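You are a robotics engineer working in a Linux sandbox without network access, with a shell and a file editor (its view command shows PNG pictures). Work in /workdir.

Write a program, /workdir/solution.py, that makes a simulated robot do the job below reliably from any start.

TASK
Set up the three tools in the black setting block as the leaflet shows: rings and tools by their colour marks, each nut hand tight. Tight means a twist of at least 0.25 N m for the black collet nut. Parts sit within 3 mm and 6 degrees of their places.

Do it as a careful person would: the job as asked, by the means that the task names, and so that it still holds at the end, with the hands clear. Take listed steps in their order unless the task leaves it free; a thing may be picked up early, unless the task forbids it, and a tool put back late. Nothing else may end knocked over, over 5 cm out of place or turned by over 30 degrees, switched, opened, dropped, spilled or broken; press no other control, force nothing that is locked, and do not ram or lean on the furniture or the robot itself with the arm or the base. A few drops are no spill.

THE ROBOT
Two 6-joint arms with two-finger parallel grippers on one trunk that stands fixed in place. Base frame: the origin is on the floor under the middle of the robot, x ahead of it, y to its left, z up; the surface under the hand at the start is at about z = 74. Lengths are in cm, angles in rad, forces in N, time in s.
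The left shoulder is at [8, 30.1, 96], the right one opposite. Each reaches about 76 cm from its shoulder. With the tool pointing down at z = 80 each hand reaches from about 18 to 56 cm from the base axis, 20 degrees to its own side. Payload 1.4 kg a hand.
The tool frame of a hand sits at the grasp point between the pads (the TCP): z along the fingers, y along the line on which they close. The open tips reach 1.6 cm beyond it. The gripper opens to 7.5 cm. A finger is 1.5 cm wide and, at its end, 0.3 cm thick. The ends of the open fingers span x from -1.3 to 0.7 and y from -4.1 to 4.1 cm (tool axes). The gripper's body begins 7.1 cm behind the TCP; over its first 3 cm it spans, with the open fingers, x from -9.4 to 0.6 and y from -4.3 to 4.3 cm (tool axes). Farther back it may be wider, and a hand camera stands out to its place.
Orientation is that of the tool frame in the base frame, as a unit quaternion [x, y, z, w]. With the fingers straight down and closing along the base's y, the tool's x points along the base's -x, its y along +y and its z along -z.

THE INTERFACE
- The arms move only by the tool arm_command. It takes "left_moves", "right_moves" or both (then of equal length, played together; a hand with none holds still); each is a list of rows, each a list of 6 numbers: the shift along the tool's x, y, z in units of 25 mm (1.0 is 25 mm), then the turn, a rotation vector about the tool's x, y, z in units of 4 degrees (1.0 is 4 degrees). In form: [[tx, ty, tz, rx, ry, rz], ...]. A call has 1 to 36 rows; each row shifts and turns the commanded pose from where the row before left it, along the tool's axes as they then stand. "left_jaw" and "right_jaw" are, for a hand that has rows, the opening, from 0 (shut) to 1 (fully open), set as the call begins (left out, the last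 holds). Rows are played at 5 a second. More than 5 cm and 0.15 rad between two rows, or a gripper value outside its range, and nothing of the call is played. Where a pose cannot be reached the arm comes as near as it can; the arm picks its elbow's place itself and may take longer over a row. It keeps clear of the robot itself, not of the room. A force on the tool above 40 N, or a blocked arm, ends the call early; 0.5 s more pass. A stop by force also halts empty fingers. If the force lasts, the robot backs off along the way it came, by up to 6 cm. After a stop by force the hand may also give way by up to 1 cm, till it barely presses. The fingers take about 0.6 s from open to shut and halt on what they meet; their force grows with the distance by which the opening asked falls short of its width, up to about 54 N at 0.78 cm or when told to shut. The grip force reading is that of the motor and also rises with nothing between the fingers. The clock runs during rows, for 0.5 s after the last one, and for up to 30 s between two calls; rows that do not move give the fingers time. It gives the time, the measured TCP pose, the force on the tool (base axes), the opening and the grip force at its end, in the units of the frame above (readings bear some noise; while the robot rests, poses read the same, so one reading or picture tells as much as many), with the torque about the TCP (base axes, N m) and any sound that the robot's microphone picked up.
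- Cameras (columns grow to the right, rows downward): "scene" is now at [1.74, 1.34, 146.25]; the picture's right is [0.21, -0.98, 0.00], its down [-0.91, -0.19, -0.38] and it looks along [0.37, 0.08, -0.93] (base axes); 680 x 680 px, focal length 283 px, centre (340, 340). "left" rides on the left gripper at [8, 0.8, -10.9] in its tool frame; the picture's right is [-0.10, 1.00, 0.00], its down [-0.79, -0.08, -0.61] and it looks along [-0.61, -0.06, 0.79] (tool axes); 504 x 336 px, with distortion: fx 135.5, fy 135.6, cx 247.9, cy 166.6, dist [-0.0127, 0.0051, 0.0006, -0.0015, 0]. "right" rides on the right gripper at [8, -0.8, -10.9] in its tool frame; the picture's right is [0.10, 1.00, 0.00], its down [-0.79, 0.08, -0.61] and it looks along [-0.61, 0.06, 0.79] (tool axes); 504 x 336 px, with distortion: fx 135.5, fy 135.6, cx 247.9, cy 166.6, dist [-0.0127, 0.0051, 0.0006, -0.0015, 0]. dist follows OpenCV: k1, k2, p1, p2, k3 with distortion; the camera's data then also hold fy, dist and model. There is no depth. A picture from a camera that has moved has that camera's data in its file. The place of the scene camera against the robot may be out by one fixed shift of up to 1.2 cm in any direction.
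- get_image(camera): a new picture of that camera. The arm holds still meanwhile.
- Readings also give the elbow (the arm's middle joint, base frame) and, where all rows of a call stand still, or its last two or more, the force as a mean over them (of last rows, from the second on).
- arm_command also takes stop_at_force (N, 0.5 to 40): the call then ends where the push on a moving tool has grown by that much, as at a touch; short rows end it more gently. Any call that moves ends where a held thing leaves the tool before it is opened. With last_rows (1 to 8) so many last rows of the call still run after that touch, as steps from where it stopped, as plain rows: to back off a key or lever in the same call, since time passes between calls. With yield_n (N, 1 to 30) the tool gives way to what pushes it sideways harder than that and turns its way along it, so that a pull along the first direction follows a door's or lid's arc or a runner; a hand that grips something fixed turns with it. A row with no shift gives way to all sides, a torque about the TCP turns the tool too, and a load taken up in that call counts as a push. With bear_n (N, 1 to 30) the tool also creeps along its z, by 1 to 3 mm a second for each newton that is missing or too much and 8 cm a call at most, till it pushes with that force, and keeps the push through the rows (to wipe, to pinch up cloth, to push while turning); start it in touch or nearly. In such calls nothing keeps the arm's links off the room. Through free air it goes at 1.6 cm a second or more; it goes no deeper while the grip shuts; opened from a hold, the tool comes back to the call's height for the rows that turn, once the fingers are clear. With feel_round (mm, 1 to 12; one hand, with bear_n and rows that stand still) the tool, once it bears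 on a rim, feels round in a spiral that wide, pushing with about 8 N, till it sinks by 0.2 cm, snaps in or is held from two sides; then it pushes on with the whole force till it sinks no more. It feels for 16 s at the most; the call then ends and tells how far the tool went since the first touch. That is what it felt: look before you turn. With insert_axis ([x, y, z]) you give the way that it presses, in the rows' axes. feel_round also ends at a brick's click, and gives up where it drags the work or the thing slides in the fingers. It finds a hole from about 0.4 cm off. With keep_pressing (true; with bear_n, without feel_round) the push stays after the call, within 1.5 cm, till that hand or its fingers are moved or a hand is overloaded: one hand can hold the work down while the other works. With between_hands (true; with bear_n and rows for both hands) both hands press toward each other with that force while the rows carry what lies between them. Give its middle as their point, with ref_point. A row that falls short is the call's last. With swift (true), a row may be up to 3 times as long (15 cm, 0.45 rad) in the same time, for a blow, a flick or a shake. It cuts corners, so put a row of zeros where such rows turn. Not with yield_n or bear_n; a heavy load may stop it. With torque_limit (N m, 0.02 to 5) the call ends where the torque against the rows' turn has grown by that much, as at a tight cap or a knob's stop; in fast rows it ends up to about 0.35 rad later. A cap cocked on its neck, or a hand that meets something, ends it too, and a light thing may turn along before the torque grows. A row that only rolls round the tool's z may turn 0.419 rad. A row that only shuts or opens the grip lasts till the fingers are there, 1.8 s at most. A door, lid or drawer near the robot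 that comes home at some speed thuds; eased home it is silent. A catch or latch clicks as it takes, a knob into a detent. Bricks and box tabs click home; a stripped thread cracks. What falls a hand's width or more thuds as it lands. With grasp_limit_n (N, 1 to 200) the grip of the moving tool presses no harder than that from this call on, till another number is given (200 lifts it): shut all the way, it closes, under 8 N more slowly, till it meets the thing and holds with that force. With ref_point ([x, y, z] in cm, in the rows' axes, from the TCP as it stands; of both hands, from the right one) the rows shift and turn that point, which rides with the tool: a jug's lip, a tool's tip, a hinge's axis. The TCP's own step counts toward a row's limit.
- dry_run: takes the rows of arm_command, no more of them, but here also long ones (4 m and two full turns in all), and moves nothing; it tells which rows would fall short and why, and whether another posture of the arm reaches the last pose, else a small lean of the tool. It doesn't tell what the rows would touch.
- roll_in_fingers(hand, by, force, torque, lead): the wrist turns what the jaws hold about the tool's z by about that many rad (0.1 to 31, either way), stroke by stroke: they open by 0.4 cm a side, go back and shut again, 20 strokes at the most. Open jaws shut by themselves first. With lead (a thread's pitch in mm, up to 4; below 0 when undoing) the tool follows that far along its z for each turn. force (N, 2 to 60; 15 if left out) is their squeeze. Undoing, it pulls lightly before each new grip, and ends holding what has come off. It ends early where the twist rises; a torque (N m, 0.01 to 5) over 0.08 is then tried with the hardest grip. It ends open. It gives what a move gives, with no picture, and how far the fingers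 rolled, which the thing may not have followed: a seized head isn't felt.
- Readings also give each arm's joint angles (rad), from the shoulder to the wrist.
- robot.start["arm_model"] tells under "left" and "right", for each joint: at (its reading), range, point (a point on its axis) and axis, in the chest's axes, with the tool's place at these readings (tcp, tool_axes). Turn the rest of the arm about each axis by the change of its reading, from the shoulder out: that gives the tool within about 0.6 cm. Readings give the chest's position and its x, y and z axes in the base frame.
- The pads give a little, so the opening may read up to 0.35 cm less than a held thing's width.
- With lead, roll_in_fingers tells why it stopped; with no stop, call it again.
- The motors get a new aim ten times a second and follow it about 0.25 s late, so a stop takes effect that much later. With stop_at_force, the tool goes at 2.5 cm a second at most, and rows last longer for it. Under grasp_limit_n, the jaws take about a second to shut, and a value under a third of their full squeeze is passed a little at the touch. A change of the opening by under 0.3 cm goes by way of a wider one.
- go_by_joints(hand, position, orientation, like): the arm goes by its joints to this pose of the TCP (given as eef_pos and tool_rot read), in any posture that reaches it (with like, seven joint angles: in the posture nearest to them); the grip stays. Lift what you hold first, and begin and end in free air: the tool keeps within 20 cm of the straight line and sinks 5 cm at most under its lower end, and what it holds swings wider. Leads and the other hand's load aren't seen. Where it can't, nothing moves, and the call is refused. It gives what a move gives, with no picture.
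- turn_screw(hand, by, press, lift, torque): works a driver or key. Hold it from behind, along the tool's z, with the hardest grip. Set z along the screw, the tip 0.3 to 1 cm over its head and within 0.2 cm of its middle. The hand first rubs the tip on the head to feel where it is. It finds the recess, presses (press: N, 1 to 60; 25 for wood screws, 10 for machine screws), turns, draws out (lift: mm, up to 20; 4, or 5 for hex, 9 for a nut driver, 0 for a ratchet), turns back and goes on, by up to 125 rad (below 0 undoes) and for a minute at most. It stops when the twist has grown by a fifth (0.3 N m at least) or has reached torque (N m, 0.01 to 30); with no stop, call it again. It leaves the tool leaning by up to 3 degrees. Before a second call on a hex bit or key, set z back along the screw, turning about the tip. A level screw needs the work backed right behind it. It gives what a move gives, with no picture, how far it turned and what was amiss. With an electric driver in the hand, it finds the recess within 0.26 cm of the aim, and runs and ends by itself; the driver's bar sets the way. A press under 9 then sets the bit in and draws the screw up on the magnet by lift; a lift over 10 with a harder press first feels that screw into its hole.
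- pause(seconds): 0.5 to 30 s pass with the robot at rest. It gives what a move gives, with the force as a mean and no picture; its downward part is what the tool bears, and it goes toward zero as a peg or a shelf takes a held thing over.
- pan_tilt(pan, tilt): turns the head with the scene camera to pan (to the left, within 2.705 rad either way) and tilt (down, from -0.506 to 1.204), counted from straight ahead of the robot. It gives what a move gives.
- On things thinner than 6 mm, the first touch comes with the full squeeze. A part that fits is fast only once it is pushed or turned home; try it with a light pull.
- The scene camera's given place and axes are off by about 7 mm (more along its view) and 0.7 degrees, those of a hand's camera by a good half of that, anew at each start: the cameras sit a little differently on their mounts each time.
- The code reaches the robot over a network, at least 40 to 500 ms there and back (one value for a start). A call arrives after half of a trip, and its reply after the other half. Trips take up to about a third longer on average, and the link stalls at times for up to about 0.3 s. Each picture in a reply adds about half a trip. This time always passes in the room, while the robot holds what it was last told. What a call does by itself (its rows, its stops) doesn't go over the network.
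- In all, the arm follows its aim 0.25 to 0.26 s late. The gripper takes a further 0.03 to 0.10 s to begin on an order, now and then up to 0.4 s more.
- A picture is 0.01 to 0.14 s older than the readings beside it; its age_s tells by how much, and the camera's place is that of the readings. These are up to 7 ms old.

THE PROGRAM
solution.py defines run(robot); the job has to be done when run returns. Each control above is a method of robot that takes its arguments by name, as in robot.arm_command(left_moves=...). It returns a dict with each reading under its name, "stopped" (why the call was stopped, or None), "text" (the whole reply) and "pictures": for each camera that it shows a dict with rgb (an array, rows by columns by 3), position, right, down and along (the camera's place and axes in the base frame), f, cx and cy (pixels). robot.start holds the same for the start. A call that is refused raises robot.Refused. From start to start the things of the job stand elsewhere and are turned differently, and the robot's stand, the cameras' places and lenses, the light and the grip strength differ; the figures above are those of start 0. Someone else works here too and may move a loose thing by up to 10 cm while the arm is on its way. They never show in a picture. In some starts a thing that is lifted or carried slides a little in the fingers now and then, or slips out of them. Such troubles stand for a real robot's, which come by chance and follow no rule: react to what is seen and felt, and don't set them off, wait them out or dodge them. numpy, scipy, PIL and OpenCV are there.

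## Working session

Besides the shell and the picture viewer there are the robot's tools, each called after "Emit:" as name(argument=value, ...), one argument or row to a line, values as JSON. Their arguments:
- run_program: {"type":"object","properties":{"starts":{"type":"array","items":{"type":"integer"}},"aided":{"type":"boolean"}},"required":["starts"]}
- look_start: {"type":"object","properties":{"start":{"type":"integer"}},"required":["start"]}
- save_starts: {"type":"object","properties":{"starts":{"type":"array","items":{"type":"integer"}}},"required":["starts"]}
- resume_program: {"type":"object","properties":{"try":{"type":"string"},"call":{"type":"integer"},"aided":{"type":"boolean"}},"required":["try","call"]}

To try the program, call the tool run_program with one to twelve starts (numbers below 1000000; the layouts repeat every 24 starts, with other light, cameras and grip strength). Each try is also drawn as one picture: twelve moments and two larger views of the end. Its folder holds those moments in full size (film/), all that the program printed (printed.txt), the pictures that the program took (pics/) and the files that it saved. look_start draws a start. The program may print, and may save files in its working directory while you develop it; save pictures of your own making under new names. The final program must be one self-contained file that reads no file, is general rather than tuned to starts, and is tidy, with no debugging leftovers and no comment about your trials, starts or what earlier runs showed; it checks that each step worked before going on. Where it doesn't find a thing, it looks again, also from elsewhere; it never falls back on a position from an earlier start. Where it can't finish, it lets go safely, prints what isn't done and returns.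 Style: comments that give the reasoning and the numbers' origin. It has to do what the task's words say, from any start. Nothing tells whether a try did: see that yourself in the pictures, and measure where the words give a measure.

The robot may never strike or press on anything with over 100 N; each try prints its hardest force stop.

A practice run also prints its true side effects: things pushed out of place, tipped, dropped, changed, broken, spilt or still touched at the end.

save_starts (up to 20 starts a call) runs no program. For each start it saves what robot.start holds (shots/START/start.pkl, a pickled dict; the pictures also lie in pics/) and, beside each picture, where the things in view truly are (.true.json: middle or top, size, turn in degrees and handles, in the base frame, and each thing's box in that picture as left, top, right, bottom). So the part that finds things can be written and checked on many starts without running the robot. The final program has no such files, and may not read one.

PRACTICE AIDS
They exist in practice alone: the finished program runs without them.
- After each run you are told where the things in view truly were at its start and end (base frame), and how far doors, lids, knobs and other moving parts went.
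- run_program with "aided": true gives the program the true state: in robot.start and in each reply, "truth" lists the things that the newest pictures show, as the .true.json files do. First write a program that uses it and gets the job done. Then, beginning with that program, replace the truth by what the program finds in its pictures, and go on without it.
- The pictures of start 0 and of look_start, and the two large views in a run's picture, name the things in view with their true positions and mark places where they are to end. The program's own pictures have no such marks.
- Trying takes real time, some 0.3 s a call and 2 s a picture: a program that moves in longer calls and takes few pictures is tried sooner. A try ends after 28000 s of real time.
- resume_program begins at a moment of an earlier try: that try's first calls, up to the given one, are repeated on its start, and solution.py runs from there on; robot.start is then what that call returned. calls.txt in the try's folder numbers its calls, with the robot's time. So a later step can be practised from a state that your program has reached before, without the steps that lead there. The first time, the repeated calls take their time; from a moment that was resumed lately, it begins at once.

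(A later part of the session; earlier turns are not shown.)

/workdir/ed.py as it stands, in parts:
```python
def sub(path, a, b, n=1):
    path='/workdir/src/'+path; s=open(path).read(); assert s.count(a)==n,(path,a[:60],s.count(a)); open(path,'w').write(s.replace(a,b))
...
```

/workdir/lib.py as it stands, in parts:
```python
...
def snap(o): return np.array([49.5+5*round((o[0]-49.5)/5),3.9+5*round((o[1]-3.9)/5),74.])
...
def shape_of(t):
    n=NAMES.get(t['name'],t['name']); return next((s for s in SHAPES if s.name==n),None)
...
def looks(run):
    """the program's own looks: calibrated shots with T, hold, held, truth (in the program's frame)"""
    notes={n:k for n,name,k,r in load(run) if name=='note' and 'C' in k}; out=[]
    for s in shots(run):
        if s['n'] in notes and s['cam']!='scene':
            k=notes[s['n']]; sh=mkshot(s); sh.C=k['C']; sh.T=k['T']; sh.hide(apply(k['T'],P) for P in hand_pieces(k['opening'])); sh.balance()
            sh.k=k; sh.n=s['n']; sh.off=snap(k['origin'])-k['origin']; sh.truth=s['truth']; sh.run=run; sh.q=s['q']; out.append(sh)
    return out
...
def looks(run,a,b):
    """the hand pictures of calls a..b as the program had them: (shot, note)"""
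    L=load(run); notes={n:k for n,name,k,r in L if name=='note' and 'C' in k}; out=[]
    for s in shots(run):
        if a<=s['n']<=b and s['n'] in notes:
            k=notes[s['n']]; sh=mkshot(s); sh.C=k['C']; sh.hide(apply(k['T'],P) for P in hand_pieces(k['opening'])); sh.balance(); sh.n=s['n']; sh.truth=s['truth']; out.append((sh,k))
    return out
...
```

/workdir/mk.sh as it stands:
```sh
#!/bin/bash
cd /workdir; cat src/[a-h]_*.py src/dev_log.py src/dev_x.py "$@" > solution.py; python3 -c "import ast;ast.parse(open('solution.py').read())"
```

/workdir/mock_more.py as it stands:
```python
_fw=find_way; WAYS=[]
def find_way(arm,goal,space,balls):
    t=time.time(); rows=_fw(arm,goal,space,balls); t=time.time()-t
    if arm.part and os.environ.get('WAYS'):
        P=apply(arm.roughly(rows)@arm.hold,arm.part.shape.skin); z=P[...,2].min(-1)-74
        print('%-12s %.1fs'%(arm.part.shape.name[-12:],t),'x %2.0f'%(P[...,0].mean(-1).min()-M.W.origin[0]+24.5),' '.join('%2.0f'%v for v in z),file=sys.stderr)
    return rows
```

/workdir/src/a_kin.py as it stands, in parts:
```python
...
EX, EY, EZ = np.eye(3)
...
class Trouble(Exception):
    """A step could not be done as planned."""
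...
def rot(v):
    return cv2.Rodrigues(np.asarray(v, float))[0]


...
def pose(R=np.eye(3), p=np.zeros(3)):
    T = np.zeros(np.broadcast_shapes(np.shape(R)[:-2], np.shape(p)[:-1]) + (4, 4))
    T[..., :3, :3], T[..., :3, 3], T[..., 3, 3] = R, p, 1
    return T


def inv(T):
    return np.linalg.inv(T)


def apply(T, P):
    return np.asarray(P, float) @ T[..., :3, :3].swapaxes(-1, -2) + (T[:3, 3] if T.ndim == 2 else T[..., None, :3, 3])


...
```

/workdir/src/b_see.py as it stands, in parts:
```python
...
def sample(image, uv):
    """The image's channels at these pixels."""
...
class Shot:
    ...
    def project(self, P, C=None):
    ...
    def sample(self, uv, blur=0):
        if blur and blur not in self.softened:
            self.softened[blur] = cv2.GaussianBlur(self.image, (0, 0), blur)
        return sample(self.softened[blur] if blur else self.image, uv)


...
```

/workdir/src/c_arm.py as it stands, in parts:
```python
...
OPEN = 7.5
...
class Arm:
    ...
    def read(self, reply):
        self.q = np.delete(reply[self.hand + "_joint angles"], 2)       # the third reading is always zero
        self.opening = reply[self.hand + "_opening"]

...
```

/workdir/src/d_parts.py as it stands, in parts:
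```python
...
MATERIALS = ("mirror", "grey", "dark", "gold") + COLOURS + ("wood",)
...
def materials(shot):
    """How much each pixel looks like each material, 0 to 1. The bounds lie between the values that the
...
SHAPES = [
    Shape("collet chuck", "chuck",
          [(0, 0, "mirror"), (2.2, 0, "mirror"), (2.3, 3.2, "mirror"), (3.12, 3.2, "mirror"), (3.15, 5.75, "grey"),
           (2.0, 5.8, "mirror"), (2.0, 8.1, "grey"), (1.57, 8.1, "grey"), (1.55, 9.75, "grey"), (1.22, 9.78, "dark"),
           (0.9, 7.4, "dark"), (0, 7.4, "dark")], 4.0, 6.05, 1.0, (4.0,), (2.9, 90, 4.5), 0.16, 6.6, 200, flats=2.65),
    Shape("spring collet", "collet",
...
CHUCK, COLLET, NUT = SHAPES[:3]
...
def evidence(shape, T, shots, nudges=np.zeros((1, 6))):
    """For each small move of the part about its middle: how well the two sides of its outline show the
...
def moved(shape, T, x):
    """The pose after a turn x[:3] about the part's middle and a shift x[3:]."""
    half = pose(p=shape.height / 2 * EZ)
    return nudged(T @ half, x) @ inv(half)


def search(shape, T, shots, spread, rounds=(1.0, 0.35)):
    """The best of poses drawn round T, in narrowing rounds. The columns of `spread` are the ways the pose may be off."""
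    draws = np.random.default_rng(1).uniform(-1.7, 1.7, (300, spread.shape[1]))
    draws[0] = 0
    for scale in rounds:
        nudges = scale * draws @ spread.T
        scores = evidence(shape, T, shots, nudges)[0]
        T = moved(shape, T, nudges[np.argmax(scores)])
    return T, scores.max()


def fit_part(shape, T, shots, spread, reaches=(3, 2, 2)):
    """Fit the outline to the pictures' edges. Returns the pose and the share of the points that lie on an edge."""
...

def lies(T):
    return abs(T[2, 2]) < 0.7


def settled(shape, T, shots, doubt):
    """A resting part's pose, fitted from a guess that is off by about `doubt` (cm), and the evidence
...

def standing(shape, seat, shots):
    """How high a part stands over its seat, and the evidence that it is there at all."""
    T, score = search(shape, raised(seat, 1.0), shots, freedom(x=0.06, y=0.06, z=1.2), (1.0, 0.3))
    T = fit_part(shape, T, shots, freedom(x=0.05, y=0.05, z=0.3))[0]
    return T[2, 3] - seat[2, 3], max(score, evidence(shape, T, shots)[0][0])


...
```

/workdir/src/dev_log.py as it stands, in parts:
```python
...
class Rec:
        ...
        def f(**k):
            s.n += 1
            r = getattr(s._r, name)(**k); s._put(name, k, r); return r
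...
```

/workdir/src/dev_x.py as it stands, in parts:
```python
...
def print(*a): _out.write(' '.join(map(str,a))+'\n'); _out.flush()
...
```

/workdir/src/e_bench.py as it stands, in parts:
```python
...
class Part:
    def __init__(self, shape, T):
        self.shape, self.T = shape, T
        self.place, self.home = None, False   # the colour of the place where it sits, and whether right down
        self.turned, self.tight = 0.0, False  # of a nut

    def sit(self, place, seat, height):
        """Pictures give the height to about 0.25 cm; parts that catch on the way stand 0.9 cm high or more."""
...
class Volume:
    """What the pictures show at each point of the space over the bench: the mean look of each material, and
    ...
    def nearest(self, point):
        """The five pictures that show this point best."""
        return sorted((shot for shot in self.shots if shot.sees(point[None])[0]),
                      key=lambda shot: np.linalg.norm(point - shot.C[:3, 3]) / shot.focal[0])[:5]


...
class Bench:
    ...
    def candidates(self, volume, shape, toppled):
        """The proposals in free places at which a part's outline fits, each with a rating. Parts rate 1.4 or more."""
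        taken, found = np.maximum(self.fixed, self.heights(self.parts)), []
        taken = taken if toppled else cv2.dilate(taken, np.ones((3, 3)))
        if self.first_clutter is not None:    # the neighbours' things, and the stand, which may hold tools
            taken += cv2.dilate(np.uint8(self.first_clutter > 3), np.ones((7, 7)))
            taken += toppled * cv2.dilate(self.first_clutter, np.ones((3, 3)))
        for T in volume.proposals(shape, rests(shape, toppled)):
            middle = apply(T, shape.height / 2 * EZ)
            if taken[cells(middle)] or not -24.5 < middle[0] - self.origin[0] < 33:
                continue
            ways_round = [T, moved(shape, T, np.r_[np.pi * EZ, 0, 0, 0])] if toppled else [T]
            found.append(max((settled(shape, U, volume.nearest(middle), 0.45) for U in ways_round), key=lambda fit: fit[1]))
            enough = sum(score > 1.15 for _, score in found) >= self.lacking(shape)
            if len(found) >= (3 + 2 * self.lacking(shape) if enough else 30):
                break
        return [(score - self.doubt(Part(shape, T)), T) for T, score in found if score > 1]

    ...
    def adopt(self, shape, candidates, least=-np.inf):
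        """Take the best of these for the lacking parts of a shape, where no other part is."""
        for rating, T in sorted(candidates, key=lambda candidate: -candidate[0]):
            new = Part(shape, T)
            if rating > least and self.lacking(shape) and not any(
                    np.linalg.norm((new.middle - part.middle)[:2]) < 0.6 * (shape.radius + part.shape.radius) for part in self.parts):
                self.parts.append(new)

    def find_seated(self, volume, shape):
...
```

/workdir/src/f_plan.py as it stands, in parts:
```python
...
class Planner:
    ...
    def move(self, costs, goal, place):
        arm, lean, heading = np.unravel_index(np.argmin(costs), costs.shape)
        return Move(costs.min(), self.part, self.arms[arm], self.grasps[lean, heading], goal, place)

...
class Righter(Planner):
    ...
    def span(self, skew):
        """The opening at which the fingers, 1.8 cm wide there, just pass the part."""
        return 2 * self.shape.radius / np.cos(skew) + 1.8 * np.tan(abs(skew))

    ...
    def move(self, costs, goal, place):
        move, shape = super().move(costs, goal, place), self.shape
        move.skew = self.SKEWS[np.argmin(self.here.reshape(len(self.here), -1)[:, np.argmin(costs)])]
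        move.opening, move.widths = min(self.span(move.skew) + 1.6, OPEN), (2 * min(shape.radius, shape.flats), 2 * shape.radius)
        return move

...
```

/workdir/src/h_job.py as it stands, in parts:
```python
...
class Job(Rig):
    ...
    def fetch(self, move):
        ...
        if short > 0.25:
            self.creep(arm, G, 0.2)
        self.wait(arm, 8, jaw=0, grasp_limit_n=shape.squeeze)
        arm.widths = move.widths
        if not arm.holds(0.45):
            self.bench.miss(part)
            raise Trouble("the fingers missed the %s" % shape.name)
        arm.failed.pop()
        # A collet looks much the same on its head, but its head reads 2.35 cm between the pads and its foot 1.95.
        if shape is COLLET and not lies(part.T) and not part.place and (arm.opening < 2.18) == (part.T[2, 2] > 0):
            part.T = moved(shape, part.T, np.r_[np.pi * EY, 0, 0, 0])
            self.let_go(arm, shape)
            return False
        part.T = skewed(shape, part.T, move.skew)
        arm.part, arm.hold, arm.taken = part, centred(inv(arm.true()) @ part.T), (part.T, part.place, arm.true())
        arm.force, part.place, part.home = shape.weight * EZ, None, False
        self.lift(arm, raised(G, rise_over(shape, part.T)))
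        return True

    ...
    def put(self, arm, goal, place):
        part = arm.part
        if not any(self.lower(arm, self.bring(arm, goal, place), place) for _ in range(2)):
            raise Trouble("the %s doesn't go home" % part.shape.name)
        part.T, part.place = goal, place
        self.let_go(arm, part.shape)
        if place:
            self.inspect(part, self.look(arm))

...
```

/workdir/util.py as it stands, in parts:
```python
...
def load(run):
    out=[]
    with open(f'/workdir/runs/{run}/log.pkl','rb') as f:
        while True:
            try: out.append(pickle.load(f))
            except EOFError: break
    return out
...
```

```bash
cd /workdir && cat t51.py; cat lib.py | head -70; cat ed.py; ls runs | tail -30 | tr '\n' ' '
```

```text
"""take_in on calibrated surveys: cal N.. | top N.."""
import sys,time
exec(open('lib.py').read())
np.set_printoptions(precision=2,suppress=True,linewidth=200)
def report(tag,B,tr,off):
    bad=[]; E=[]; tr=[t for t in tr if shape_of(t) and t['centre'][2]>70]; used=set()
    for p in B.parts:
        m=apply(p.T,p.shape.height/2*EZ)+off; L=[(np.linalg.norm(t['centre']-m),i) for i,t in enumerate(tr) if shape_of(t) is p.shape]; d,i=min(L,default=(99,0)); t=tr[i]
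        tilt=np.degrees(np.arccos(p.T[2,2]))
        if d>.8 or abs(tilt-t['tilt'])>15: bad.append('%s at %s tilt %.0f off %.1f'%(p.shape.name,m[:2],tilt,d))
        else: E.append(d); used.add(i)
    bad+=['missed %s tilt %d'%(t['name'],t['tilt']) for i,t in enumerate(tr) if i not in used]
    print(tag,len(B.parts),'max err %.2f'%max(E),bad,flush=True)
if sys.argv[1]=='cal':
    for st in map(int,sys.argv[2:]):
        o,S=cal(st); B=Bench(o); t0=time.time(); B.take_in(S); report('%d %.0fs'%(st,time.time()-t0),B,truth_of(st),snap(o)-o)
else:
    D=pickle.load(open('tmp/top.pkl','rb')); ims=[]
    import gzip
    for idx in map(int,sys.argv[2:]):
        run,S,tr,origin,fixed,off=D[idx]
        for s in S: s.image=s.image.astype('f4'); s.materials=None; s.softened={}
        ck=pickle.load(gzip.open(sorted(glob.glob('runs/%s/ck_*.pkl'%run),key=lambda f:int(f.split('_')[-1][:-4]))[0]))
        B=Bench(origin); B.fixed=fixed.astype('f4'); B.first_clutter=ck['clutter'].astype('f4'); t0=time.time(); B.take_in(S); report('%d %.0fs'%(idx,time.time()-t0),B,tr,off)
        h=B.heights(B.parts); im=np.dstack([B.fixed>0,h>0,B.clutter>0])[20:200,30:400].astype('u1')*200; ims.append(im[::-1,::-1])
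        for s in S: s.materials=None; s.image=None
    cv2.imwrite('tmp/c%s.png'%sys.argv[2],cv2.resize(np.vstack([np.hstack(ims[i:i+2]) for i in range(0,len(ims)-1,2)]),None,fx=1.8,fy=1.8,interpolation=0))
from util import *
for _f in sorted(glob.glob('/workdir/src/[b-h]_*.py')): exec(compile(open(_f).read(),_f,'exec'))
def pic(s):
    d=dict(s); d['rgb']=s['bgr'][...,::-1]; return d
def mkshot(s): return Shot(pic(s))
def view(sh,Z=3): return cv2.resize(gam(np.clip(sh.image[...,::-1]*110,0,255)),None,fx=Z,fy=Z,interpolation=cv2.INTER_CUBIC)
def show(sh,o,C=None,Z=3,col=(255,0,255),im=None):
    if im is None: im=view(sh,Z)
    uv,n,ok=o.drawn(sh,C); t=n[:,::-1]*[-1,1]*.6
    for u,t in zip(uv[ok],t[ok]): draw(im,np.array([u-t,u+t]),Z,col)
    return im
def truth_of(st):
    T={}
    for c in('scene','left','right'):
        d=json.load(open(f'/workdir/shots/{st%24}/pics/000_{c}.true.json'))
        for t in (d if isinstance(d,list) else d['things']): T[(t['name'],tuple(t['centre']))]=t
    return list(T.values())
def snap(o): return np.array([49.5+5*round((o[0]-49.5)/5),3.9+5*round((o[1]-3.9)/5),74.])
def cal(st):
    L=pickle.load(open(f'/workdir/tmp/cal{st}.pkl','rb'))
    for sh in L[1:]: sh.image=sh.image.astype('f4'); sh.materials=None
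    return L[0],L[1:]
def sideview(sh,c,R=5,z0=-2.5,z1=13,K=28):
    d=np.r_[np.array(c[:2])-sh.C[:2,3],0]; d/=np.linalg.norm(d); t=np.cross(d,EZ)
    u,z=np.meshgrid(np.arange(-R,R,1/K),np.arange(z1,z0,-1/K)); P=np.r_[c[:2],74]+u[...,None]*t+z[...,None]*EZ
    uv=sh.project(P).astype('f4'); im=gam(np.clip(cv2.remap(sh.image,uv,None,cv2.INTER_CUBIC)[...,::-1]*110,0,255))
    return np.ascontiguousarray(im),t
def recal(run,upto=10**9):
    """calibrated shots of a logged run (re-fitted offline)"""
    S=shots(run); start=dict(load(run)[0][3]); start['pictures']={s['cam']:pic(s) for s in S[:3]}
    sc=mkshot(S[3]); sc.balance(); origin=snap(find_block(sc)); arms={h:Arm(h,start) for h in HANDS}; out=[]
    for s in S[4:6]:
        a=arms[s['cam']]; a.read(s['last']); sh=mkshot(s); sh.image/=np.median(sh.image)
        a.mount=nudged(a.mount,fit_camera(sh,hand_outline(a.hand,a.opening),a.mount,np.diag([.005]*3+[.45]*3)**2)[0])
    for s in S[6:]:
        if s['cam']=='scene' or s['n']>upto: continue
        a=arms[s['cam']]; q0=a.q; a.read(s['last']); a.way=np.clip(a.way+(a.q-q0)/.002,-1,1)
        sh=mkshot(s); sh.C,prior=a.camera(); hide(sh,[apply(a.true(),P) for P in hand_pieces(a.opening)]); sh.balance()
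        x,cov,share=fit_camera(sh,bench_outline(origin,sh.C[:3,3]),sh.C,prior)
        wide=np.linalg.inv(np.linalg.inv(cov)-.96*np.linalg.inv(prior)); a.learn(nudged(sh.C,wide@np.linalg.solve(cov,x)),wide); sh.C=a.camera()[0]
        sh.truth=s['truth']; sh.n=s['n']; sh.T=a.true(); sh.softened={}; out.append(sh)
    return origin,out
NAMES={'bare collet chuck':'collet chuck','black collet nut':'collet nut',**{c+' marker ring':c+' ring' for c in COLOURS}}
def shape_of(t):
    n=NAMES.get(t['name'],t['name']); return next((s for s in SHAPES if s.name==n),None)
def pose_of(t): return pose(rz(np.radians(t['yaw'])),[t['centre'][0],t['centre'][1],t['foot_top_z'][0]])
def crop(sh,c,R,size=300):
    uv=sh.project(c); k=max(np.linalg.norm(sh.project(c+R*sh.C[:3,i])-uv) for i in (0,1)); Z=size/2/k
    M=np.array([[-Z,0,size/2+Z*uv[0]],[0,-Z,size/2+Z*uv[1]]]) if sh.dist is not None else np.array([[Z,0,size/2-Z*uv[0]],[0,Z,size/2-Z*uv[1]]])
    return gam(np.clip(cv2.warpAffine(sh.image[...,::-1].copy(),M,(size,size),flags=cv2.INTER_CUBIC)*110,0,255)),M
def overlay(sh,o,c,R,size=300,txt=''):
    im,M=crop(sh,c,R,size); uv,n,ok=o.drawn(sh); uv=uv@M[:,:2].T+M[:,2]; n=n@M[:,:2].T/abs(M[0,0])
    for u,nn,m in zip(uv[ok],n[ok],o.inner[ok]): cv2.circle(im,tuple((u*16).astype(int)),20,[(255,255,0),(255,0,255),(0,255,0),(0,128,255),(255,255,255),(255,0,0),(0,0,255)][m],-1,cv2.LINE_AA,4)
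    cv2.putText(im,txt,(2,12),0,.45,(0,255,255)); return im
def looks(run):
    """the program's own looks: calibrated shots with T, hold, held, truth (in the program's frame)"""
    notes={n:k for n,name,k,r in load(run) if name=='note' and 'C' in k}; out=[]
    for s in shots(run):
        if s['n'] in notes and s['cam']!='scene':
            k=notes[s['n']]; sh=mkshot(s); sh.C=k['C']; sh.T=k['T']; sh.hide(apply(k['T'],P) for P in hand_pieces(k['opening'])); sh.balance()
            sh.k=k; sh.n=s['n']; sh.off=snap(k['origin'])-k['origin']; sh.truth=s['truth']; sh.run=run; sh.q=s['q']; out.append(sh)
    return out
def true_pose(sh,shape,T):
    c=apply(T,shape.height/2*EZ); t=min((t for t in sh.truth if shape_of(t) is shape),key=lambda t:np.linalg.norm(t['centre']-sh.off-c))
    return pose(rz(np.radians(t['yaw'])),t['centre']-sh.off-shape.height/2*EZ),t
def dots(sh,os,c,R,size=300,txt=''):
    im,M=crop(sh,c,R,size)
    for o,col in zip(os,[(255,0,255),(255,255,0),(0,255,0)]):
        uv,n,ok=o.drawn(sh); uv=uv@M[:,:2].T+M[:,2]
        for u in uv[ok]: cv2.circle(im,tuple((u*16).astype(int)),16,col,-1,cv2.LINE_AA,4)
def sub(path, a, b, n=1):
    path='/workdir/src/'+path; s=open(path).read(); assert s.count(a)==n,(path,a[:60],s.count(a)); open(path,'w').write(s.replace(a,b))
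def cut(path, a, b, new):
    path='/workdir/src/'+path; s=open(path).read(); assert s.count(a)==1,(path,a,s.count(a)); i=s.index(a); j=s.index(b,i+1) if b else len(s); open(path,'w').write(s[:i]+new+s[j:])
023_start84 023_start88 023_start94 025_start100 025_start102 025_start105 025_start98 026_start120 026_start123 026_start128 026_start131 027_start150 027_start153 027_start154 027_start156 027_start157 027_start158 027_start159 027_start161 028_start159 029_start159 030_start173 030_start180 030_start183 030_start186 030_start187 030_start188 030_start189 030_start191 031_start189 
```

```bash
cd /workdir && cat brief.sh; grep -n "SURVEY\|Looking" runs/030_start173/out.txt | cut -c1-230 | head -30
```

```text
#!/bin/bash
# brief.sh run... : the notable lines of a run's log
for r in "$@"; do echo "== $r"; grep -a "Looking\|Not done\|Withdrawing\|##\|Error\|END\|replan\|NOTE\|lacking \['\|lying \[(" /workdir/runs/$r/out.txt | sed 's/; the commanded pose.*//' | cut -c1-${W:-170} | head -${H:-14}; done
1:  23   33.8 SURVEY origin [53.   3.8 74. ] lacking [] lying [] cpu 10 mem 365
5:Looking again: stopped in row 7 (left hand): the held thing left the tool; the commanded pose is now the measured one
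8:  54  101.8 SURVEY origin [53.   3.8 74. ] lacking [] lying [] cpu 16 mem 365
218:Looking again: stopped in row 14 (left hand): the held thing left the tool; the commanded pose is now the measured one
221: 444 1060.1 SURVEY origin [53.   3.8 74. ] lacking [] lying [] cpu 29 mem 365
271:Looking again: stopped in row 11 (left hand): the held thing left the tool; the commanded pose is now the measured one
274: 543 1328.9 SURVEY origin [53.   3.8 74. ] lacking ['countersink'] lying [] cpu 37 mem 365
297:Looking again: no tool in sight and reach for the yellow place
300: 608 1463.6 SURVEY origin [53.   3.8 74. ] lacking [] lying [('countersink', array([ 48.91, -18.07,  74.55]))] cpu 43 mem 365
304:Looking again: the right hand has met something
307: 641 1530.5 SURVEY origin [53.   3.8 74. ] lacking [] lying [('countersink', array([ 59.25, -28.17,  74.55]))] cpu 50 mem 365
311:Looking again: the countersink isn't where it was seen
314: 671 1596.7 SURVEY origin [53.   3.8 74. ] lacking ['countersink'] lying [] cpu 58 mem 365
315:Looking again: no tool in sight and reach for the yellow place
318: 692 1638.2 SURVEY origin [53.   3.8 74. ] lacking [] lying [('countersink', array([ 48.8 , -18.  ,  74.55]))] cpu 63 mem 365
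324:Looking again: the fingers missed the countersink
327: 727 1710.2 SURVEY origin [53.   3.8 74. ] lacking ['countersink'] lying [] cpu 69 mem 365
328:Looking again: no tool in sight and reach for the yellow place
331: 748 1750.3 SURVEY origin [53.   3.8 74. ] lacking [] lying [('countersink', array([ 59.51, -14.84,  74.55]))] cpu 73 mem 365
335:Looking again: the countersink isn't where it was seen
338: 778 1811.9 SURVEY origin [53.   3.8 74. ] lacking [] lying [('countersink', array([ 53.58, -24.54,  74.55]))] cpu 78 mem 365
342:Looking again: the countersink isn't where it was seen
345: 808 1872.0 SURVEY origin [53.   3.8 74. ] lacking [] lying [('countersink', array([ 59.25, -24.91,  74.55]))] cpu 84 mem 365
349:Looking again: the countersink isn't where it was seen
352: 837 1931.8 SURVEY origin [53.   3.8 74. ] lacking [] lying [('countersink', array([ 59.28, -29.08,  74.55]))] cpu 90 mem 365
356:Looking again: the countersink isn't where it was seen
359: 867 1996.7 SURVEY origin [53.   3.8 74. ] lacking [] lying [('countersink', array([ 53.66, -24.63,  74.55]))] cpu 96 mem 365
363:Looking again: the countersink isn't where it was seen
366: 897 2055.8 SURVEY origin [53.   3.8 74. ] lacking ['countersink'] lying [] cpu 101 mem 365
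367:Looking again: no tool in sight and reach for the yellow place
```

```bash
cd /workdir && cp -r src old/src_031 && sed -n 70,120p lib.py | cut -c1-220 && cat > t73.py <<'E'
"""colour band of lying tools: real vs ghosts"""
import sys,gzip
exec(open('lib.py').read())
np.set_printoptions(precision=2,suppress=True,linewidth=200)
def band(shape,T,shots):
    P=apply(T,np.outer([4.4,4.8,5.2],EZ))
    return np.array([sample(materials(s),s.project(P))[:,MATERIALS.index(shape.colour)].max() for s in shots])
D=pickle.load(open('tmp/top.pkl','rb'))
for idx in range(len(D)):
    run,S,tr,origin,fixed,off=D[idx]
    if not any(shape_of(t) and shape_of(t).step=='tool' and t['tilt']>60 and t['centre'][2]>70 for t in tr): continue
    for s in S: s.image=s.image.astype('f4'); s.materials=None; s.softened={}
    ck=pickle.load(gzip.open(sorted(glob.glob('runs/%s/ck_*.pkl'%run),key=lambda f:int(f.split('_')[-1][:-4]))[0]))
    B=Bench(origin); B.fixed=fixed.astype('f4'); B.first_clutter=ck['clutter'].astype('f4'); V=Volume(S)
    for sh in SHAPES[3:6]:
        t=[t for t in tr if shape_of(t) is sh]
        for r,T in B.candidates(V,sh,True):
            m=apply(T,sh.height/2*EZ); d=np.linalg.norm(t[0]['centre']-off-m) if t else 99
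            print(idx,sh.name,'real' if d<1 else 'ghost','%.2f'%r,band(sh,T,V.nearest(m)))
    for s in S: s.materials=None; s.image=None
E
python3 t73.py 2>&1 | awk '{print}' | sort -k3,4 | cut -c1-90 | head -70
```

```text
        for u in uv[ok]: cv2.circle(im,tuple((u*16).astype(int)),16,col,-1,cv2.LINE_AA,4)
    cv2.putText(im,txt,(2,12),0,.45,(0,255,255)); return im
SH={s.name:s for s in SHAPES}
def looks(run,a,b):
    """the hand pictures of calls a..b as the program had them: (shot, note)"""
    L=load(run); notes={n:k for n,name,k,r in L if name=='note' and 'C' in k}; out=[]
    for s in shots(run):
        if a<=s['n']<=b and s['n'] in notes:
            k=notes[s['n']]; sh=mkshot(s); sh.C=k['C']; sh.hide(apply(k['T'],P) for P in hand_pieces(k['opening'])); sh.balance(); sh.n=s['n']; sh.truth=s['truth']; out.append((sh,k))
    return out
def bench_at(run,n):
    import gzip
    d=pickle.load(gzip.open('/workdir/runs/%s/ck_%d.pkl'%(run,n))); B=Bench(d['origin']); B.fixed,B.clutter,B.first_clutter=(d[k].astype('f4') for k in('fixed','clutter','first'))
    for v in d['parts']:
        p=Part(None,None); vars(p).update(v); p.shape=next(s for s in SHAPES if s.name==v['shape']); B.parts.append(p)
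    arms=[]
    for v in d['arms']:
        a=Arm.__new__(Arm); vars(a).update(v); a.part=None if v['part'] is None else B.parts[v['part']]; arms.append(a)
    return B,arms
def survey_of(run,n):
    """bench, shots of the survey that ends at call n"""
    H=[s for s,k in looks(run,n-17,n)][-12:]; B=bench_at(run,n)[0]
    sc=mkshot([s for s in shots(run) if s['cam']=='scene' and s['n']<n][-1]); sc.balance(); sc.C=nudged(sc.C,fit_camera(sc,B.outline(sc.C[:3,3]),sc.C,np.diag([.015]*3+[1.5]*3)**2)[0])
    return B,[sc]+H
0 twist drill ghost 0.31 [0. 0. 0. 0. 0.]
0 twist drill ghost 0.35 [0. 0. 0.]
1 twist drill ghost 0.20 [0. 0. 0. 0. 0.]
1 twist drill ghost 0.37 [0. 0. 0. 0. 0.]
4 twist drill ghost 0.31 [0. 0. 0. 0. 0.]
4 twist drill ghost 0.40 [0. 0. 0. 0. 0.]
5 twist drill ghost 0.27 [0. 0. 0.]
5 twist drill ghost 0.29 [0. 0. 0. 0. 0.]
6 twist drill ghost 0.85 [0. 0. 0. 0. 0.]
8 twist drill ghost 0.26 [0. 0. 0. 0.]
8 twist drill ghost 0.32 [0.]
4 twist drill real 1.52 [1.   1.   0.82 1.   0.8 ]
5 twist drill real 1.39 [1. 1. 0. 1. 1.]
6 twist drill real 1.43 [0.98 0.85 0.88 0.14 0.88]
7 twist drill real 1.27 [1.   1.   0.18 0.55 0.19]
1 edge finder ghost 0.24 [0. 0.]
4 edge finder ghost 0.32 [0. 0. 0. 0.]
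4 edge finder ghost 0.81 [0.   0.   0.74 0.92 0.  ]
4 edge finder ghost 0.82 [0. 0. 0. 0. 0.]
4 edge finder ghost 0.87 [0. 0. 0. 0. 0.]
5 edge finder ghost 0.29 [0. 0. 0. 0. 0.]
6 edge finder ghost 0.22 [0. 0. 0.]
0 edge finder real 1.61 [1.   1.   1.   0.94 1.  ]
1 edge finder real 1.65 [1. 1. 1. 1. 1.]
6 edge finder real 1.48 [1.   1.   1.   0.79 1.  ]
7 edge finder real 1.35 [1.   1.   0.79 0.91 0.55]
5 countersink ghost 0.25 [0. 0.]
4 countersink ghost 0.28 [0. 0. 0. 0. 0.]
7 countersink ghost 0.73 [0.29 1.   0.   0.   0.  ]
1 countersink ghost 0.74 [0. 0. 0. 0. 0.]
4 countersink ghost 0.74 [0. 0. 0. 0. 0.]
4 countersink ghost 0.82 [0. 0. 0. 0. 0.]
7 countersink ghost 0.82 [0. 0. 0. 0.]
7 countersink ghost 0.84 [0.   0.   0.   0.17]
0 countersink ghost 0.86 [0. 0. 0. 0. 0.]
6 countersink ghost 1.00 [0. 0. 0. 0. 0.]
1 countersink ghost 1.06 [0. 0. 0. 0. 0.]
8 countersink real 1.25 [1.   1.   1.   0.97 1.  ]
```

```bash
cd /workdir && python3 - <<'E'
from ed import *
sub('d_parts.py','''def standing(shape, seat, shots):''','''def shows_band(shape, T, shots):
    """Whether a tool's colour band is seen where it should be. Any dark edge may pass for the rest of it."""
    band = apply(T, np.outer((4.4, 4.8, 5.2), EZ))
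    return any(sample(materials(shot), shot.project(band))[:, MATERIALS.index(shape.colour)].max() > 0.5 for shot in shots)


def standing(shape, seat, shots):''')
sub('d_parts.py','''def search(shape, T, shots,''','''def other_way_round(shape, T):
    """The resting pose with head and foot exchanged."""
    return moved(shape, T, np.r_[np.pi * (EZ if lies(T) else EY), 0, 0, 0])


def search(shape, T, shots,''')
sub('d_parts.py','''def lies(T):
    return abs(T[2, 2]) < 0.7


''','')
sub('d_parts.py','''def other_way_round(''','''def lies(T):
    return abs(T[2, 2]) < 0.7


def other_way_round(''')
sub('e_bench.py','''            ways_round = [T, moved(shape, T, np.r_[np.pi * EZ, 0, 0, 0])] if toppled else [T]
            found.append(max((settled(shape, U, volume.nearest(middle), 0.45) for U in ways_round), key=lambda fit: fit[1]))
''','''            shots, ways_round = volume.nearest(middle), [T, other_way_round(shape, T)] if toppled else [T]
            T, score = max((settled(shape, U, shots, 0.45) for U in ways_round), key=lambda fit: fit[1])
            found.append((T, score * (not toppled or shape.step != "tool" or shows_band(shape, T, shots))))
''')
sub('e_bench.py','''        self.turned, self.tight = 0.0, False  # of a nut
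''','''        self.turned, self.tight = 0.0, False  # of a nut
        self.found_anew = False               # it had been lost, and so may have fallen on its head
''')
sub('e_bench.py','''                self.parts.append(new)
''','''                new.found_anew = self.first_clutter is not None
                self.parts.append(new)
''')
sub('f_plan.py','''        move.opening, move.widths = min(self.span(move.skew) + 1.6, OPEN), (2 * min(shape.radius, shape.flats), 2 * shape.radius)
''','''        move.opening = min(self.span(move.skew) + 1.6, OPEN)
        if shape is CHUCK:                    # its waist is the flange
            move.widths = (2 * shape.flats, 2 * shape.radius)
''')
sub('h_job.py','''        # A collet looks much the same on its head, but its head reads 2.35 cm between the pads and its foot 1.95.
        if shape is COLLET and not lies(part.T) and not part.place and (arm.opening < 2.18) == (part.T[2, 2] > 0):
            part.T = moved(shape, part.T, np.r_[np.pi * EY, 0, 0, 0])
''','''        # A collet looks much the same either way round, but its head reads 2.35 cm between the pads and its foot 1.95.
        if shape is COLLET and part.found_anew and not part.place and (arm.opening < 2.18) == (part.T[2, 2] > -0.7):
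            part.T = other_way_round(shape, part.T)
''')
sub('h_job.py','''            raise Trouble("the %s doesn't go home" % part.shape.name)
''','''            if place and part.shape is NUT and part.found_anew:         # the wrong way round, it stays on the collet
                T, origin, G = arm.taken
                arm.hold, arm.taken = arm.hold @ inv(T) @ other_way_round(NUT, T), (other_way_round(NUT, T), origin, G)
            raise Trouble("the %s doesn't go home" % part.shape.name)
''')
E
grep -n "found_anew" src/*.py | wc -l; cat src/exp15.py; cat src/exp13.py; sed -n 1,200p mock.py | cut -c1-200 | head -60
```

```text
4

def run(robot):
    robot=Rec(robot); R,N=_FROM; job=restore(robot,R,N)
    try:
        ends=Righter.ends
        Righter.ends=lambda s,c:list(s.stood_up([0]))
        for nut in [p for p in job.bench.parts if p.shape is NUT][:2]:
            nut.T=moved(NUT,nut.T,np.r_[np.pi*EY,0,0,0])
            for _ in range(5):
                if nut.T[2,2]>.9: break
                m=planner_for(job.bench,job.arms,nut).toward('red')
                if job.fetch(m): job.put(m.arm,m.goal,m.place)
            _say('FLIPPED',[(t['centre'],t['tilt']) for t in robot.truth if 'collet nut' in t['name']])
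        Righter.ends=ends
        for nut in [p for p in job.bench.parts if p.shape is NUT]:
            pl=Planner(job.bench,job.arms,nut)
            for lean in (0.2,0.45,0.7):
                m=pl.move(pl.from_here+20*(LEANS[:,None]-lean)**2,nut.T,None)
                job.travel(m.arm,raised(m.grip(),3.5),m.opening); job.look(m.arm); _say('LOOKED',nut.T[:3,3])
        job.withdraw(); job.survey(0); job.do('nut')
    except Trouble as t: print('Looking again',t)
    except Exception: print(_tb.format_exc())
    _print('ended')

# development only: tip over the first carried part of these steps
_TIP=['chuck']; _STOP='ring'
_bring=Job.bring
def _b(job,arm,goal,place):
    p=arm.part
    if p.shape.step in _TIP and not lies(arm.taken[0]) and _rng.random()<(.6 if p.shape.step!='chuck' else 1):
        _TIP.remove(p.shape.step); pl=Planner(job.bench,job.arms,p); opts=[]
        for T,_ in pl.laid_down():
            U=nudged(pose(p=T[:3,3]*(1,1,0)+(TABLE+1.2+p.shape.radius*.5)*EZ),np.r_[np.cross(EZ,T[:3,2])*.75,0,0,0])
            Gs=spun(U,HEADINGS)@inv(arm.hold); c=strain(arm,Gs,3,pl.space(None),p.shape.opening)
            if c.min()<2: opts.append(Gs[np.argmin(c)])
        if opts:
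            G=opts[_rng.integers(len(opts))]; job.travel(arm,raised(G,3)); job.go(arm,G,free=False)
            arm.part=None; arm.force=np.zeros(3); job.bench.parts.remove(p)
            job.play({arm:[arm.wanted]*4},OPEN,free=False)
            raise Trouble('NOTE injected drop of '+p.shape.name)
    return _bring(job,arm,goal,place)
Job.bring=_b
_do=Job.do
class _Done(Exception): pass
def _d(job,step):
    if step==_STOP: raise _Done
    return _do(job,step)
Job.do=_d
_rng=np.random.default_rng()
"""offline logic test: ideal arms, stubbed perception.  mock.py [-v] [-x extra.py] layouts..."""
import sys,os,time,io,contextlib,traceback
os.environ['OMP_NUM_THREADS']=os.environ['OPENBLAS_NUM_THREADS']='1'
exec(open('/workdir/lib.py').read())
def bench_of(k):
    f=f'/workdir/tmp/bench{k}.pkl'
    if not os.path.exists(f):
        d=pickle.load(open(f'/workdir/shots/{k}/start.pkl','rb')); sc=Shot(d['pictures']['scene']); sc.balance(); o=find_block(sc); B=Bench(o); B.fixed=B.furniture([sc]); so=snap(o)
        fx=np.roll(B.fixed,np.round((so-o)[:2]/CELL).astype(int),(0,1)); pickle.dump((so,fx,0*fx),open(f,'wb'))
    o,f,c=pickle.load(open(f,'rb')); B=Bench(snap(o)); B.fixed,B.clutter=np.maximum(f,30.*(GRID[...,0]<14.5)*(abs(GRID[...,1])<22)),c
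    B.parts=[Part(shape_of(t),pose_of(t)) for t in truth_of(k) if shape_of(t)]
    return B
class Mock:
    class Refused(Exception): pass
    def __init__(s,k,event=None):
        s.W=bench_of(k); s.start=pickle.load(open(f'/workdir/shots/{k}/start.pkl','rb')); s.event=event; s.n=0
        s.T={h:reading(s.start,h) for h in HANDS}; s.op={h:7.5 for h in HANDS}; s.held={h:None for h in HANDS}; s.t=0.; s.Mz={h:0 for h in HANDS}; s.worst={}; s.lifts=0
        for h in HANDS: s.start[h+'_joint angles']=np.insert(inverse(h,s.T[h]),2,0)
    def reply(s,stopped=None):
        r=dict(stopped=stopped,time=s.t,text='')
        for h in HANDS:
            r.update({h+'_eef_pos':s.T[h][:3,3],h+'_tool_rot':Rotation.from_matrix(s.T[h][:3,:3]).as_quat(),h+'_joint angles':np.insert(inverse(h,s.T[h]),2,0),h+'_opening':s.op[h],h+'_ft_torque':[0,0,
        return r
    def pan_tilt(s,**k): return s.reply()
    def go_by_joints(s,hand,position,orientation,like): s.T[hand]=pose(Rotation.from_quat(orientation).as_matrix(),position); return s.reply()
    def jaw(s,h,w):
        T=s.T[h]
        if s.held[h] and w>s.op[h]:
            p,hold=s.held[h]; s.held[h]=None; s.Mz[h]=0
            if not p.place:
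                c=[c for c in COLOURS if np.linalg.norm(p.T[:2,3]-s.W.seat(p.shape,c)[:2,3])<.4]
                up=p.T[2,2]>.98
                if c and up: p.place=c[0]; assert abs(p.T[2,3]-74-p.shape.seat)<.7,('height',p.shape.name,p.T[2,3]); p.T=s.W.seat(p.shape,c[0]); p.home=True
                elif up or p.T[2,2]<-.98: assert apply(p.T,p.shape.skin)[:,2].min()<74.5,('dropped',p.shape.name); p.T=raised(p.T,74-apply(p.T,p.shape.skin)[:,2].min())
                else: assert apply(p.T,p.shape.skin)[:,2].min()<74.7,('dropped',p.shape.name)
        if not s.held[h] and w<s.op[h]:
            for p in sorted(s.W.parts,key=lambda p:-p.shape.width if p.shape is not CHUCK or not p.place else 0):
                P=apply(inv(T)@p.T,p.shape.skin); P=P[(P[:,2]>-2)&(P[:,2]<1.5)&(P[:,0]<.6)&(P[:,0]>-1.5)&(abs(P[:,1])<s.op[h]/2)]
                if len(P) and np.ptp(P[:,1])>w and not(p.place and p.shape.step=='ring' and T[2,3]>84):
                    s.held[h]=(p,inv(T)@p.T); s.op[h]=np.ptp(P[:,1])-.1; s.lifts+=1
                    if p.shape is not NUT or not p.place: p.place=None; p.home=False
                    return
        if not s.held[h]: s.op[h]=w
    def arm_command(s,**k):
        s.n+=1; hs=[h for h in HANDS if h+'_moves' in k]; n=len(k[hs[0]+'_moves']); assert 0<n<=36; s.t+=n*.2+.7; stop=None
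        for h in hs:
            if h+'_jaw' in k: s.jaw(h,7.5*k[h+'_jaw'])
        for h in hs:
            p=s.held[h] and s.held[h][0]; Ts=[]
            for row in np.array(k[h+'_moves']):
                d=pose(rot(np.radians(4*row[3:])),2.5*row[:3]); assert np.linalg.norm(row[:3])<=2 and np.linalg.norm(row[3:])*np.radians(4)<=.15
                T0=s.T[h]; s.T[h]=T0@d; q=inverse(h,s.T[h]); assert np.all(q>Q_LOW-1e-6) and np.all(q<Q_HIGH+1e-6),('reach',q); Ts.append(s.T[h])
                if p and p.shape is NUT and p.place:
                    p.turned-=difference(s.T[h],T0)[2]; s.Mz[h]=max(p.turned-THREAD-1,0)*2.6; p.T=shifted(s.W.seat(NUT,p.place),-(.2+.6*min(p.turned/THREAD,1))*EZ)
                    if s.Mz[h]>k.get('torque_limit',9): stop='torque'; break
                elif p:
                    p.T=s.T[h]@s.held[h][1]
                    if s.event and s.event(s,h,p): s.held[h]=None; s.op[h]=0.; stop='the held thing left the tool'; break
            Ts=np.array(Ts); near=[x for x in s.W.parts if x is p or np.linalg.norm(x.T[:2,3]-Ts[:,:2,3],axis=1).min()<1.8 and x.place]
            if Ts[:,2,3].min()<104:
```

```bash
cd /workdir && sed -n 2,8p runs/030_start183/out.txt | cut -c1-170; cat > t74.py <<'E'
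"""swing hypothesis for held chucks"""
import sys
exec(open('lib.py').read())
np.set_printoptions(precision=2,suppress=True,linewidth=200)
for run in sys.argv[1:]:
    L=load(run); ns=[n for n,name,k,r in L if name=='note' and k.get('held')=='collet chuck']
    if not ns: continue
    for sh,k in looks(run,min(ns),max(ns)):
        if k['held']!='collet chuck' or sh.truth is None: continue
        T=k['T']; U=T@k['hold']; off=snap(k['origin'])-k['origin']
        t=min((t for t in sh.truth if shape_of(t) is CHUCK),key=lambda t:np.linalg.norm(t['centre']-off-apply(U,4.9*EZ)))
        pad=apply(T,CHUCK.pad); sc=[]
        for a in (-18,-12,-6,0,6,12,18):
            R=rot(np.radians(a)*T[:3,1]); V=pose(R,pad-R@pad)@U
            sp=np.c_[np.r_[0,0,0,0.04*np.cross(EZ,T[:3,1])],np.r_[0,0,0,0.2*EZ],np.r_[0.015*T[:3,1],0,0,0]]
            W,share=fit_part(CHUCK,V,[sh],sp); sc.append(evidence(CHUCK,W,[sh])[0][0]+share)
        print(run,sh.n,'tilt',t['tilt'],'est %.0f'%np.degrees(np.arccos(min(U[2,2],1))),t['centre']-off-apply(U,CHUCK.height/2*EZ),np.array(sc))
E
python3 t74.py 030_start183 030_start187 030_start180 030_start186 030_start188 030_start189 030_start191 030_start173 | cut -c4-
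```

```text
  23   35.3 FETCH collet chuck [66.53  8.77 74.  ] left lean 57 head -3 cost 1.7 -> red 
  27   57.0     locate share 0.59 [-0.56 -0.   -0.12] [ 0.33 -0.28  0.19]
  27   57.0   seen score 1.14 moved [-0.39 -0.26  0.  ] true-est [0.45 0.29 0.01] tilt 0/0 dyaw 0
  28   60.0     at grasp [-0.03 -0.09  0.06]
  30   63.5   lifted op 3.95 true-est [ 0.01  0.53 -0.25] tilt 4/5 dyaw -0
  33   69.3     locate share 0.59 [-0.14  0.34  0.4 ] [ 0.37  0.57 -0.25]
  33   69.3   inhand d [ 0.02 -0.    0.02] true-est [ 1.4   0.22 -0.19] tilt 17/2 dyaw 0
_start183 33 tilt 17 est 2 [ 1.4   0.22 -0.17] [0.26 0.19 0.17 0.13 0.14 0.38 0.34]
_start183 79 tilt 3 est 4 [ 0.78  0.19 -0.46] [0.32 0.49 0.44 0.54 0.6  0.53 0.54]
_start183 110 tilt 1 est 1 [ 0.06  0.18 -0.06] [0.44 0.46 0.57 0.8  0.33 0.38 0.28]
_start183 132 tilt 1 est 1 [ 0.02 -0.08  0.01] [0.54 0.52 0.75 1.   0.54 0.7  0.63]
_start187 33 tilt 0 est 0 [ 0.06  0.06 -0.15] [0.31 0.44 0.76 0.82 0.42 0.43 0.14]
_start187 54 tilt 1 est 1 [ 0.27 -0.09  0.  ] [0.63 0.66 0.8  1.11 1.   0.67 0.28]
_start187 72 tilt 0 est 0 [ 0.07  0.08 -0.03] [0.48 0.73 0.87 1.16 0.74 0.84 0.53]
_start180 50 tilt 1 est 1 [ 0.18 -0.23  0.04] [0.46 0.5  0.63 0.82 0.68 0.48 0.32]
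_start180 105 tilt 1 est 0 [ 0.05 -0.12  0.08] [0.53 0.54 0.68 1.21 0.96 0.44 0.31]
_start180 123 tilt 1 est 1 [ 0.03 -0.23 -0.13] [0.42 0.5  0.53 0.5  0.41 0.54 0.61]
_start180 137 tilt 1 est 0 [-0.11 -0.15  0.01] [0.41 0.43 0.75 0.92 0.6  0.51 0.46]
_start186 34 tilt 1 est 1 [ 0.31 -0.05 -0.1 ] [0.63 0.74 0.71 0.98 0.79 0.74 0.59]
_start186 60 tilt 1 est 1 [ 0.35 -0.21 -0.27] [0.36 0.39 0.44 0.37 0.42 0.35 0.18]
_start186 100 tilt 0 est 0 [ 0.19  0.1  -0.16] [0.34 0.47 0.52 0.77 0.4  0.37 0.42]
_start188 47 tilt 1 est 0 [ 0.32  0.02 -0.31] [0.57 0.61 0.77 0.95 0.89 0.44 0.41]
_start188 68 tilt 1 est 1 [ 0.18 -0.02 -0.16] [0.47 0.49 0.79 0.91 0.56 0.47 0.45]
_start188 89 tilt 1 est 0 [ 0.12 -0.08 -0.25] [0.32 0.39 0.51 0.69 0.35 0.17 0.27]
_start189 33 tilt 0 est 1 [ 0.18 -0.04  0.07] [0.57 0.57 0.84 1.14 1.03 0.68 0.19]
_start189 67 tilt 0 est 0 [ 0.06 -0.03 -0.06] [0.64 0.61 0.76 1.3  1.09 0.47 0.43]
_start189 84 tilt 1 est 1 [0.07 0.13 0.11] [0.46 0.49 0.66 1.06 0.9  0.45 0.5 ]
_start191 33 tilt 0 est 0 [ 0.17 -0.04  0.05] [0.57 0.72 0.87 1.26 0.88 0.9  0.59]
_start191 53 tilt 1 est 0 [ 0.12 -0.08 -0.1 ] [0.51 0.58 0.74 1.11 0.88 0.7  0.47]
_start191 75 tilt 1 est 0 [ 0.06 -0.06  0.22] [0.33 0.4  0.61 0.91 0.28 0.26 0.12]
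_start173 77 tilt 0 est 0 [0.23 0.03 0.  ] [0.25 0.46 0.61 0.83 0.79 0.45 0.46]
_start173 112 tilt 0 est 0 [ 0.14  0.12 -0.09] [0.47 0.54 0.64 0.95 0.72 0.38 0.36]
_start173 133 tilt 1 est 0 [-0.1  -0.02  0.07] [0.43 0.45 0.65 0.94 0.56 0.51 0.51]
```

```bash
cd /workdir && cat > t75.py <<'E'
import re,glob,numpy as np
np.set_printoptions(precision=2,suppress=True,linewidth=200)
R={}
for f in sorted(glob.glob('runs/02[3567]_*/out.txt')+glob.glob('runs/030_*/out.txt')):
    for l in open(f,errors='ignore'):
        m=re.search(r'FETCH (\w+ \w+|countersink) ',l)
        if m: name=m.group(1); name='ring' if 'ring' in name.split()[-1:] else name; top='toppled' in l
        m=re.search(r'seen score ([\d.-]+) moved \[(.*?)\] true-est \[(.*?)\]',l)
        if m and not top:
            M,E=(np.array(x.split(),float)[:2] for x in m.group(2,3))
            if np.linalg.norm(E)<1.5: R.setdefault(name,[]).append((float(m.group(1)),np.linalg.norm(E),np.linalg.norm(E+M),np.linalg.norm(E+M/2),np.linalg.norm(M)))
for n,r in R.items():
    r=np.array(r)
    for a,b in((0,1.3),(1.3,1.7),(1.7,9)):
        s=r[(r[:,0]>=a)&(r[:,0]<b)]
        if len(s): print('%-14s'%n,a,b,len(s),'rms after/before/mean',np.sqrt((s[:,1:4]**2).mean(0)),'max',s[:,1:4].max(0))
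E
python3 t75.py
```

```text
ring           0 1.3 22 rms after/before/mean [0.13 0.13 0.1 ] max [0.23 0.41 0.3 ]
ring           1.7 9 46 rms after/before/mean [0.15 0.09 0.09] max [0.61 0.21 0.33]
collet chuck   0 1.3 31 rms after/before/mean [0.23 0.23 0.2 ] max [0.75 1.12 0.85]
collet chuck   1.3 1.7 4 rms after/before/mean [0.23 0.11 0.16] max [0.28 0.14 0.2 ]
collet chuck   1.7 9 64 rms after/before/mean [0.17 0.19 0.14] max [0.45 0.89 0.48]
spring collet  0 1.3 58 rms after/before/mean [0.21 0.08 0.1 ] max [0.47 0.14 0.23]
spring collet  1.3 1.7 9 rms after/before/mean [0.17 0.04 0.09] max [0.31 0.07 0.16]
spring collet  1.7 9 43 rms after/before/mean [0.11 0.08 0.07] max [0.24 0.22 0.13]
collet nut     0 1.3 26 rms after/before/mean [0.09 0.07 0.07] max [0.16 0.13 0.12]
collet nut     1.3 1.7 3 rms after/before/mean [0.09 0.06 0.07] max [0.1  0.09 0.1 ]
collet nut     1.7 9 40 rms after/before/mean [0.1  0.07 0.07] max [0.33 0.14 0.17]
countersink    0 1.3 10 rms after/before/mean [0.12 0.1  0.08] max [0.24 0.19 0.16]
countersink    1.3 1.7 1 rms after/before/mean [0.15 0.09 0.12] max [0.15 0.09 0.12]
countersink    1.7 9 17 rms after/before/mean [0.09 0.1  0.07] max [0.23 0.28 0.14]
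edge finder    0 1.3 10 rms after/before/mean [0.13 0.09 0.1 ] max [0.32 0.17 0.23]
edge finder    1.7 9 14 rms after/before/mean [0.06 0.12 0.07] max [0.11 0.3  0.16]
twist drill    0 1.3 10 rms after/before/mean [0.08 0.1  0.06] max [0.14 0.16 0.1 ]
twist drill    1.7 9 14 rms after/before/mean [0.06 0.09 0.05] max [0.11 0.22 0.09]
```

```bash
cd /workdir && grep -l "left the tool" runs/*/out.txt | while read f; do echo -n "$(dirname $f | xargs basename):$(grep -c 'Looking again.*left the tool' $f) "; done; echo; (timeout 560 python3 mock.py 0 1 2 3 4 5 6 7 8 9 10 11 > tmp/m1.txt 2>&1 & timeout 560 python3 mock.py 12 13 14 15 16 17 18 19 20 21 22 23 > tmp/m2.txt 2>&1; wait); cat tmp/m1.txt tmp/m2.txt | cut -c1-170
```

```text
014_start32:0 020_start48:9 020_start50:1 020_start52:5 023_start77:1 023_start79:1 026_start123:1 026_start128:1 027_start158:1 027_start161:0 030_start173:3 030_start191:2 
0 OK 390 calls 49 grips sim 1072 cpu 20 {'hand': (0.1, 11), 'arm': (4.6, 137)} 
1 OK 368 calls 48 grips sim 991 cpu 17 {'hand': (0.1, 11), 'arm': (5.8, 250)} 
2 OK 375 calls 50 grips sim 1033 cpu 18 {'hand': (0.1, 11), 'arm': (2.8, 89)} 
3 OK 409 calls 58 grips sim 1106 cpu 19 {'hand': (0.1, 11), 'arm': (4.2, 96)} 
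4 OK 381 calls 50 grips sim 1045 cpu 18 {'hand': (0.1, 11), 'arm': (4.7, 256)} 
5 OK 420 calls 59 grips sim 1143 cpu 20 {'hand': (0.1, 22), 'arm': (7.1, 52)} 
6 OK 408 calls 56 grips sim 1094 cpu 18 {'hand': (0.1, 11), 'arm': (5.0, 132)} 
7 OK 420 calls 64 grips sim 1113 cpu 18 {'hand': (0.1, 11), 'arm': (8.8, 213)} 
8 OK 380 calls 50 grips sim 1060 cpu 19 {'hand': (0.1, 11), 'arm': (3.9, 204)} 
9 OK 399 calls 55 grips sim 1051 cpu 18 {'hand': (0.1, 22), 'arm': (7.6, 68)} 
10 OK 378 calls 50 grips sim 1029 cpu 16 {'hand': (0.1, 11), 'arm': (3.8, 341)} 
11 OK 380 calls 49 grips sim 1064 cpu 16 {'hand': (0.1, 11), 'arm': (1.9, 72)} 
12 OK 443 calls 65 grips sim 1182 cpu 23 {'hand': (0.1, 22), 'arm': (6.2, 221)} 
13 OK 382 calls 49 grips sim 1089 cpu 18 {'hand': (0.1, 25), 'arm': (2.4, 329)} 
14 OK 407 calls 59 grips sim 1119 cpu 18 {'hand': (0.1, 11), 'arm': (2.0, 92)} 
15 OK 426 calls 64 grips sim 1153 cpu 20 {'hand': (0.1, 11), 'arm': (5.6, 138)} 
16 OK 411 calls 58 grips sim 1140 cpu 20 {'hand': (0.1, 26), 'arm': (1.9, 214)} 
17 OK 405 calls 56 grips sim 1073 cpu 19 {'hand': (0.1, 25), 'arm': (2.7, 132)} 
18 OK 408 calls 58 grips sim 1095 cpu 19 {'hand': (0.1, 11), 'arm': (7.3, 206)} 
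19 OK 399 calls 57 grips sim 1064 cpu 18 {'hand': (0.1, 26), 'arm': (6.1, 347)} 
20 OK 417 calls 60 grips sim 1119 cpu 19 {'hand': (-0.0, 149), 'arm': (6.6, 225)} 
21 OK 409 calls 56 grips sim 1086 cpu 18 {'hand': (0.1, 11), 'arm': (8.6, 150)} 
22 OK 382 calls 49 grips sim 1078 cpu 16 {'hand': (0.1, 11), 'arm': (0.7, 126)} 
23 OK 382 calls 49 grips sim 1072 cpu 16 {'hand': (0.1, 11), 'arm': (0.7, 260)} 
```

```bash
cd /workdir && ./mk.sh
```

```text
(no output)
```

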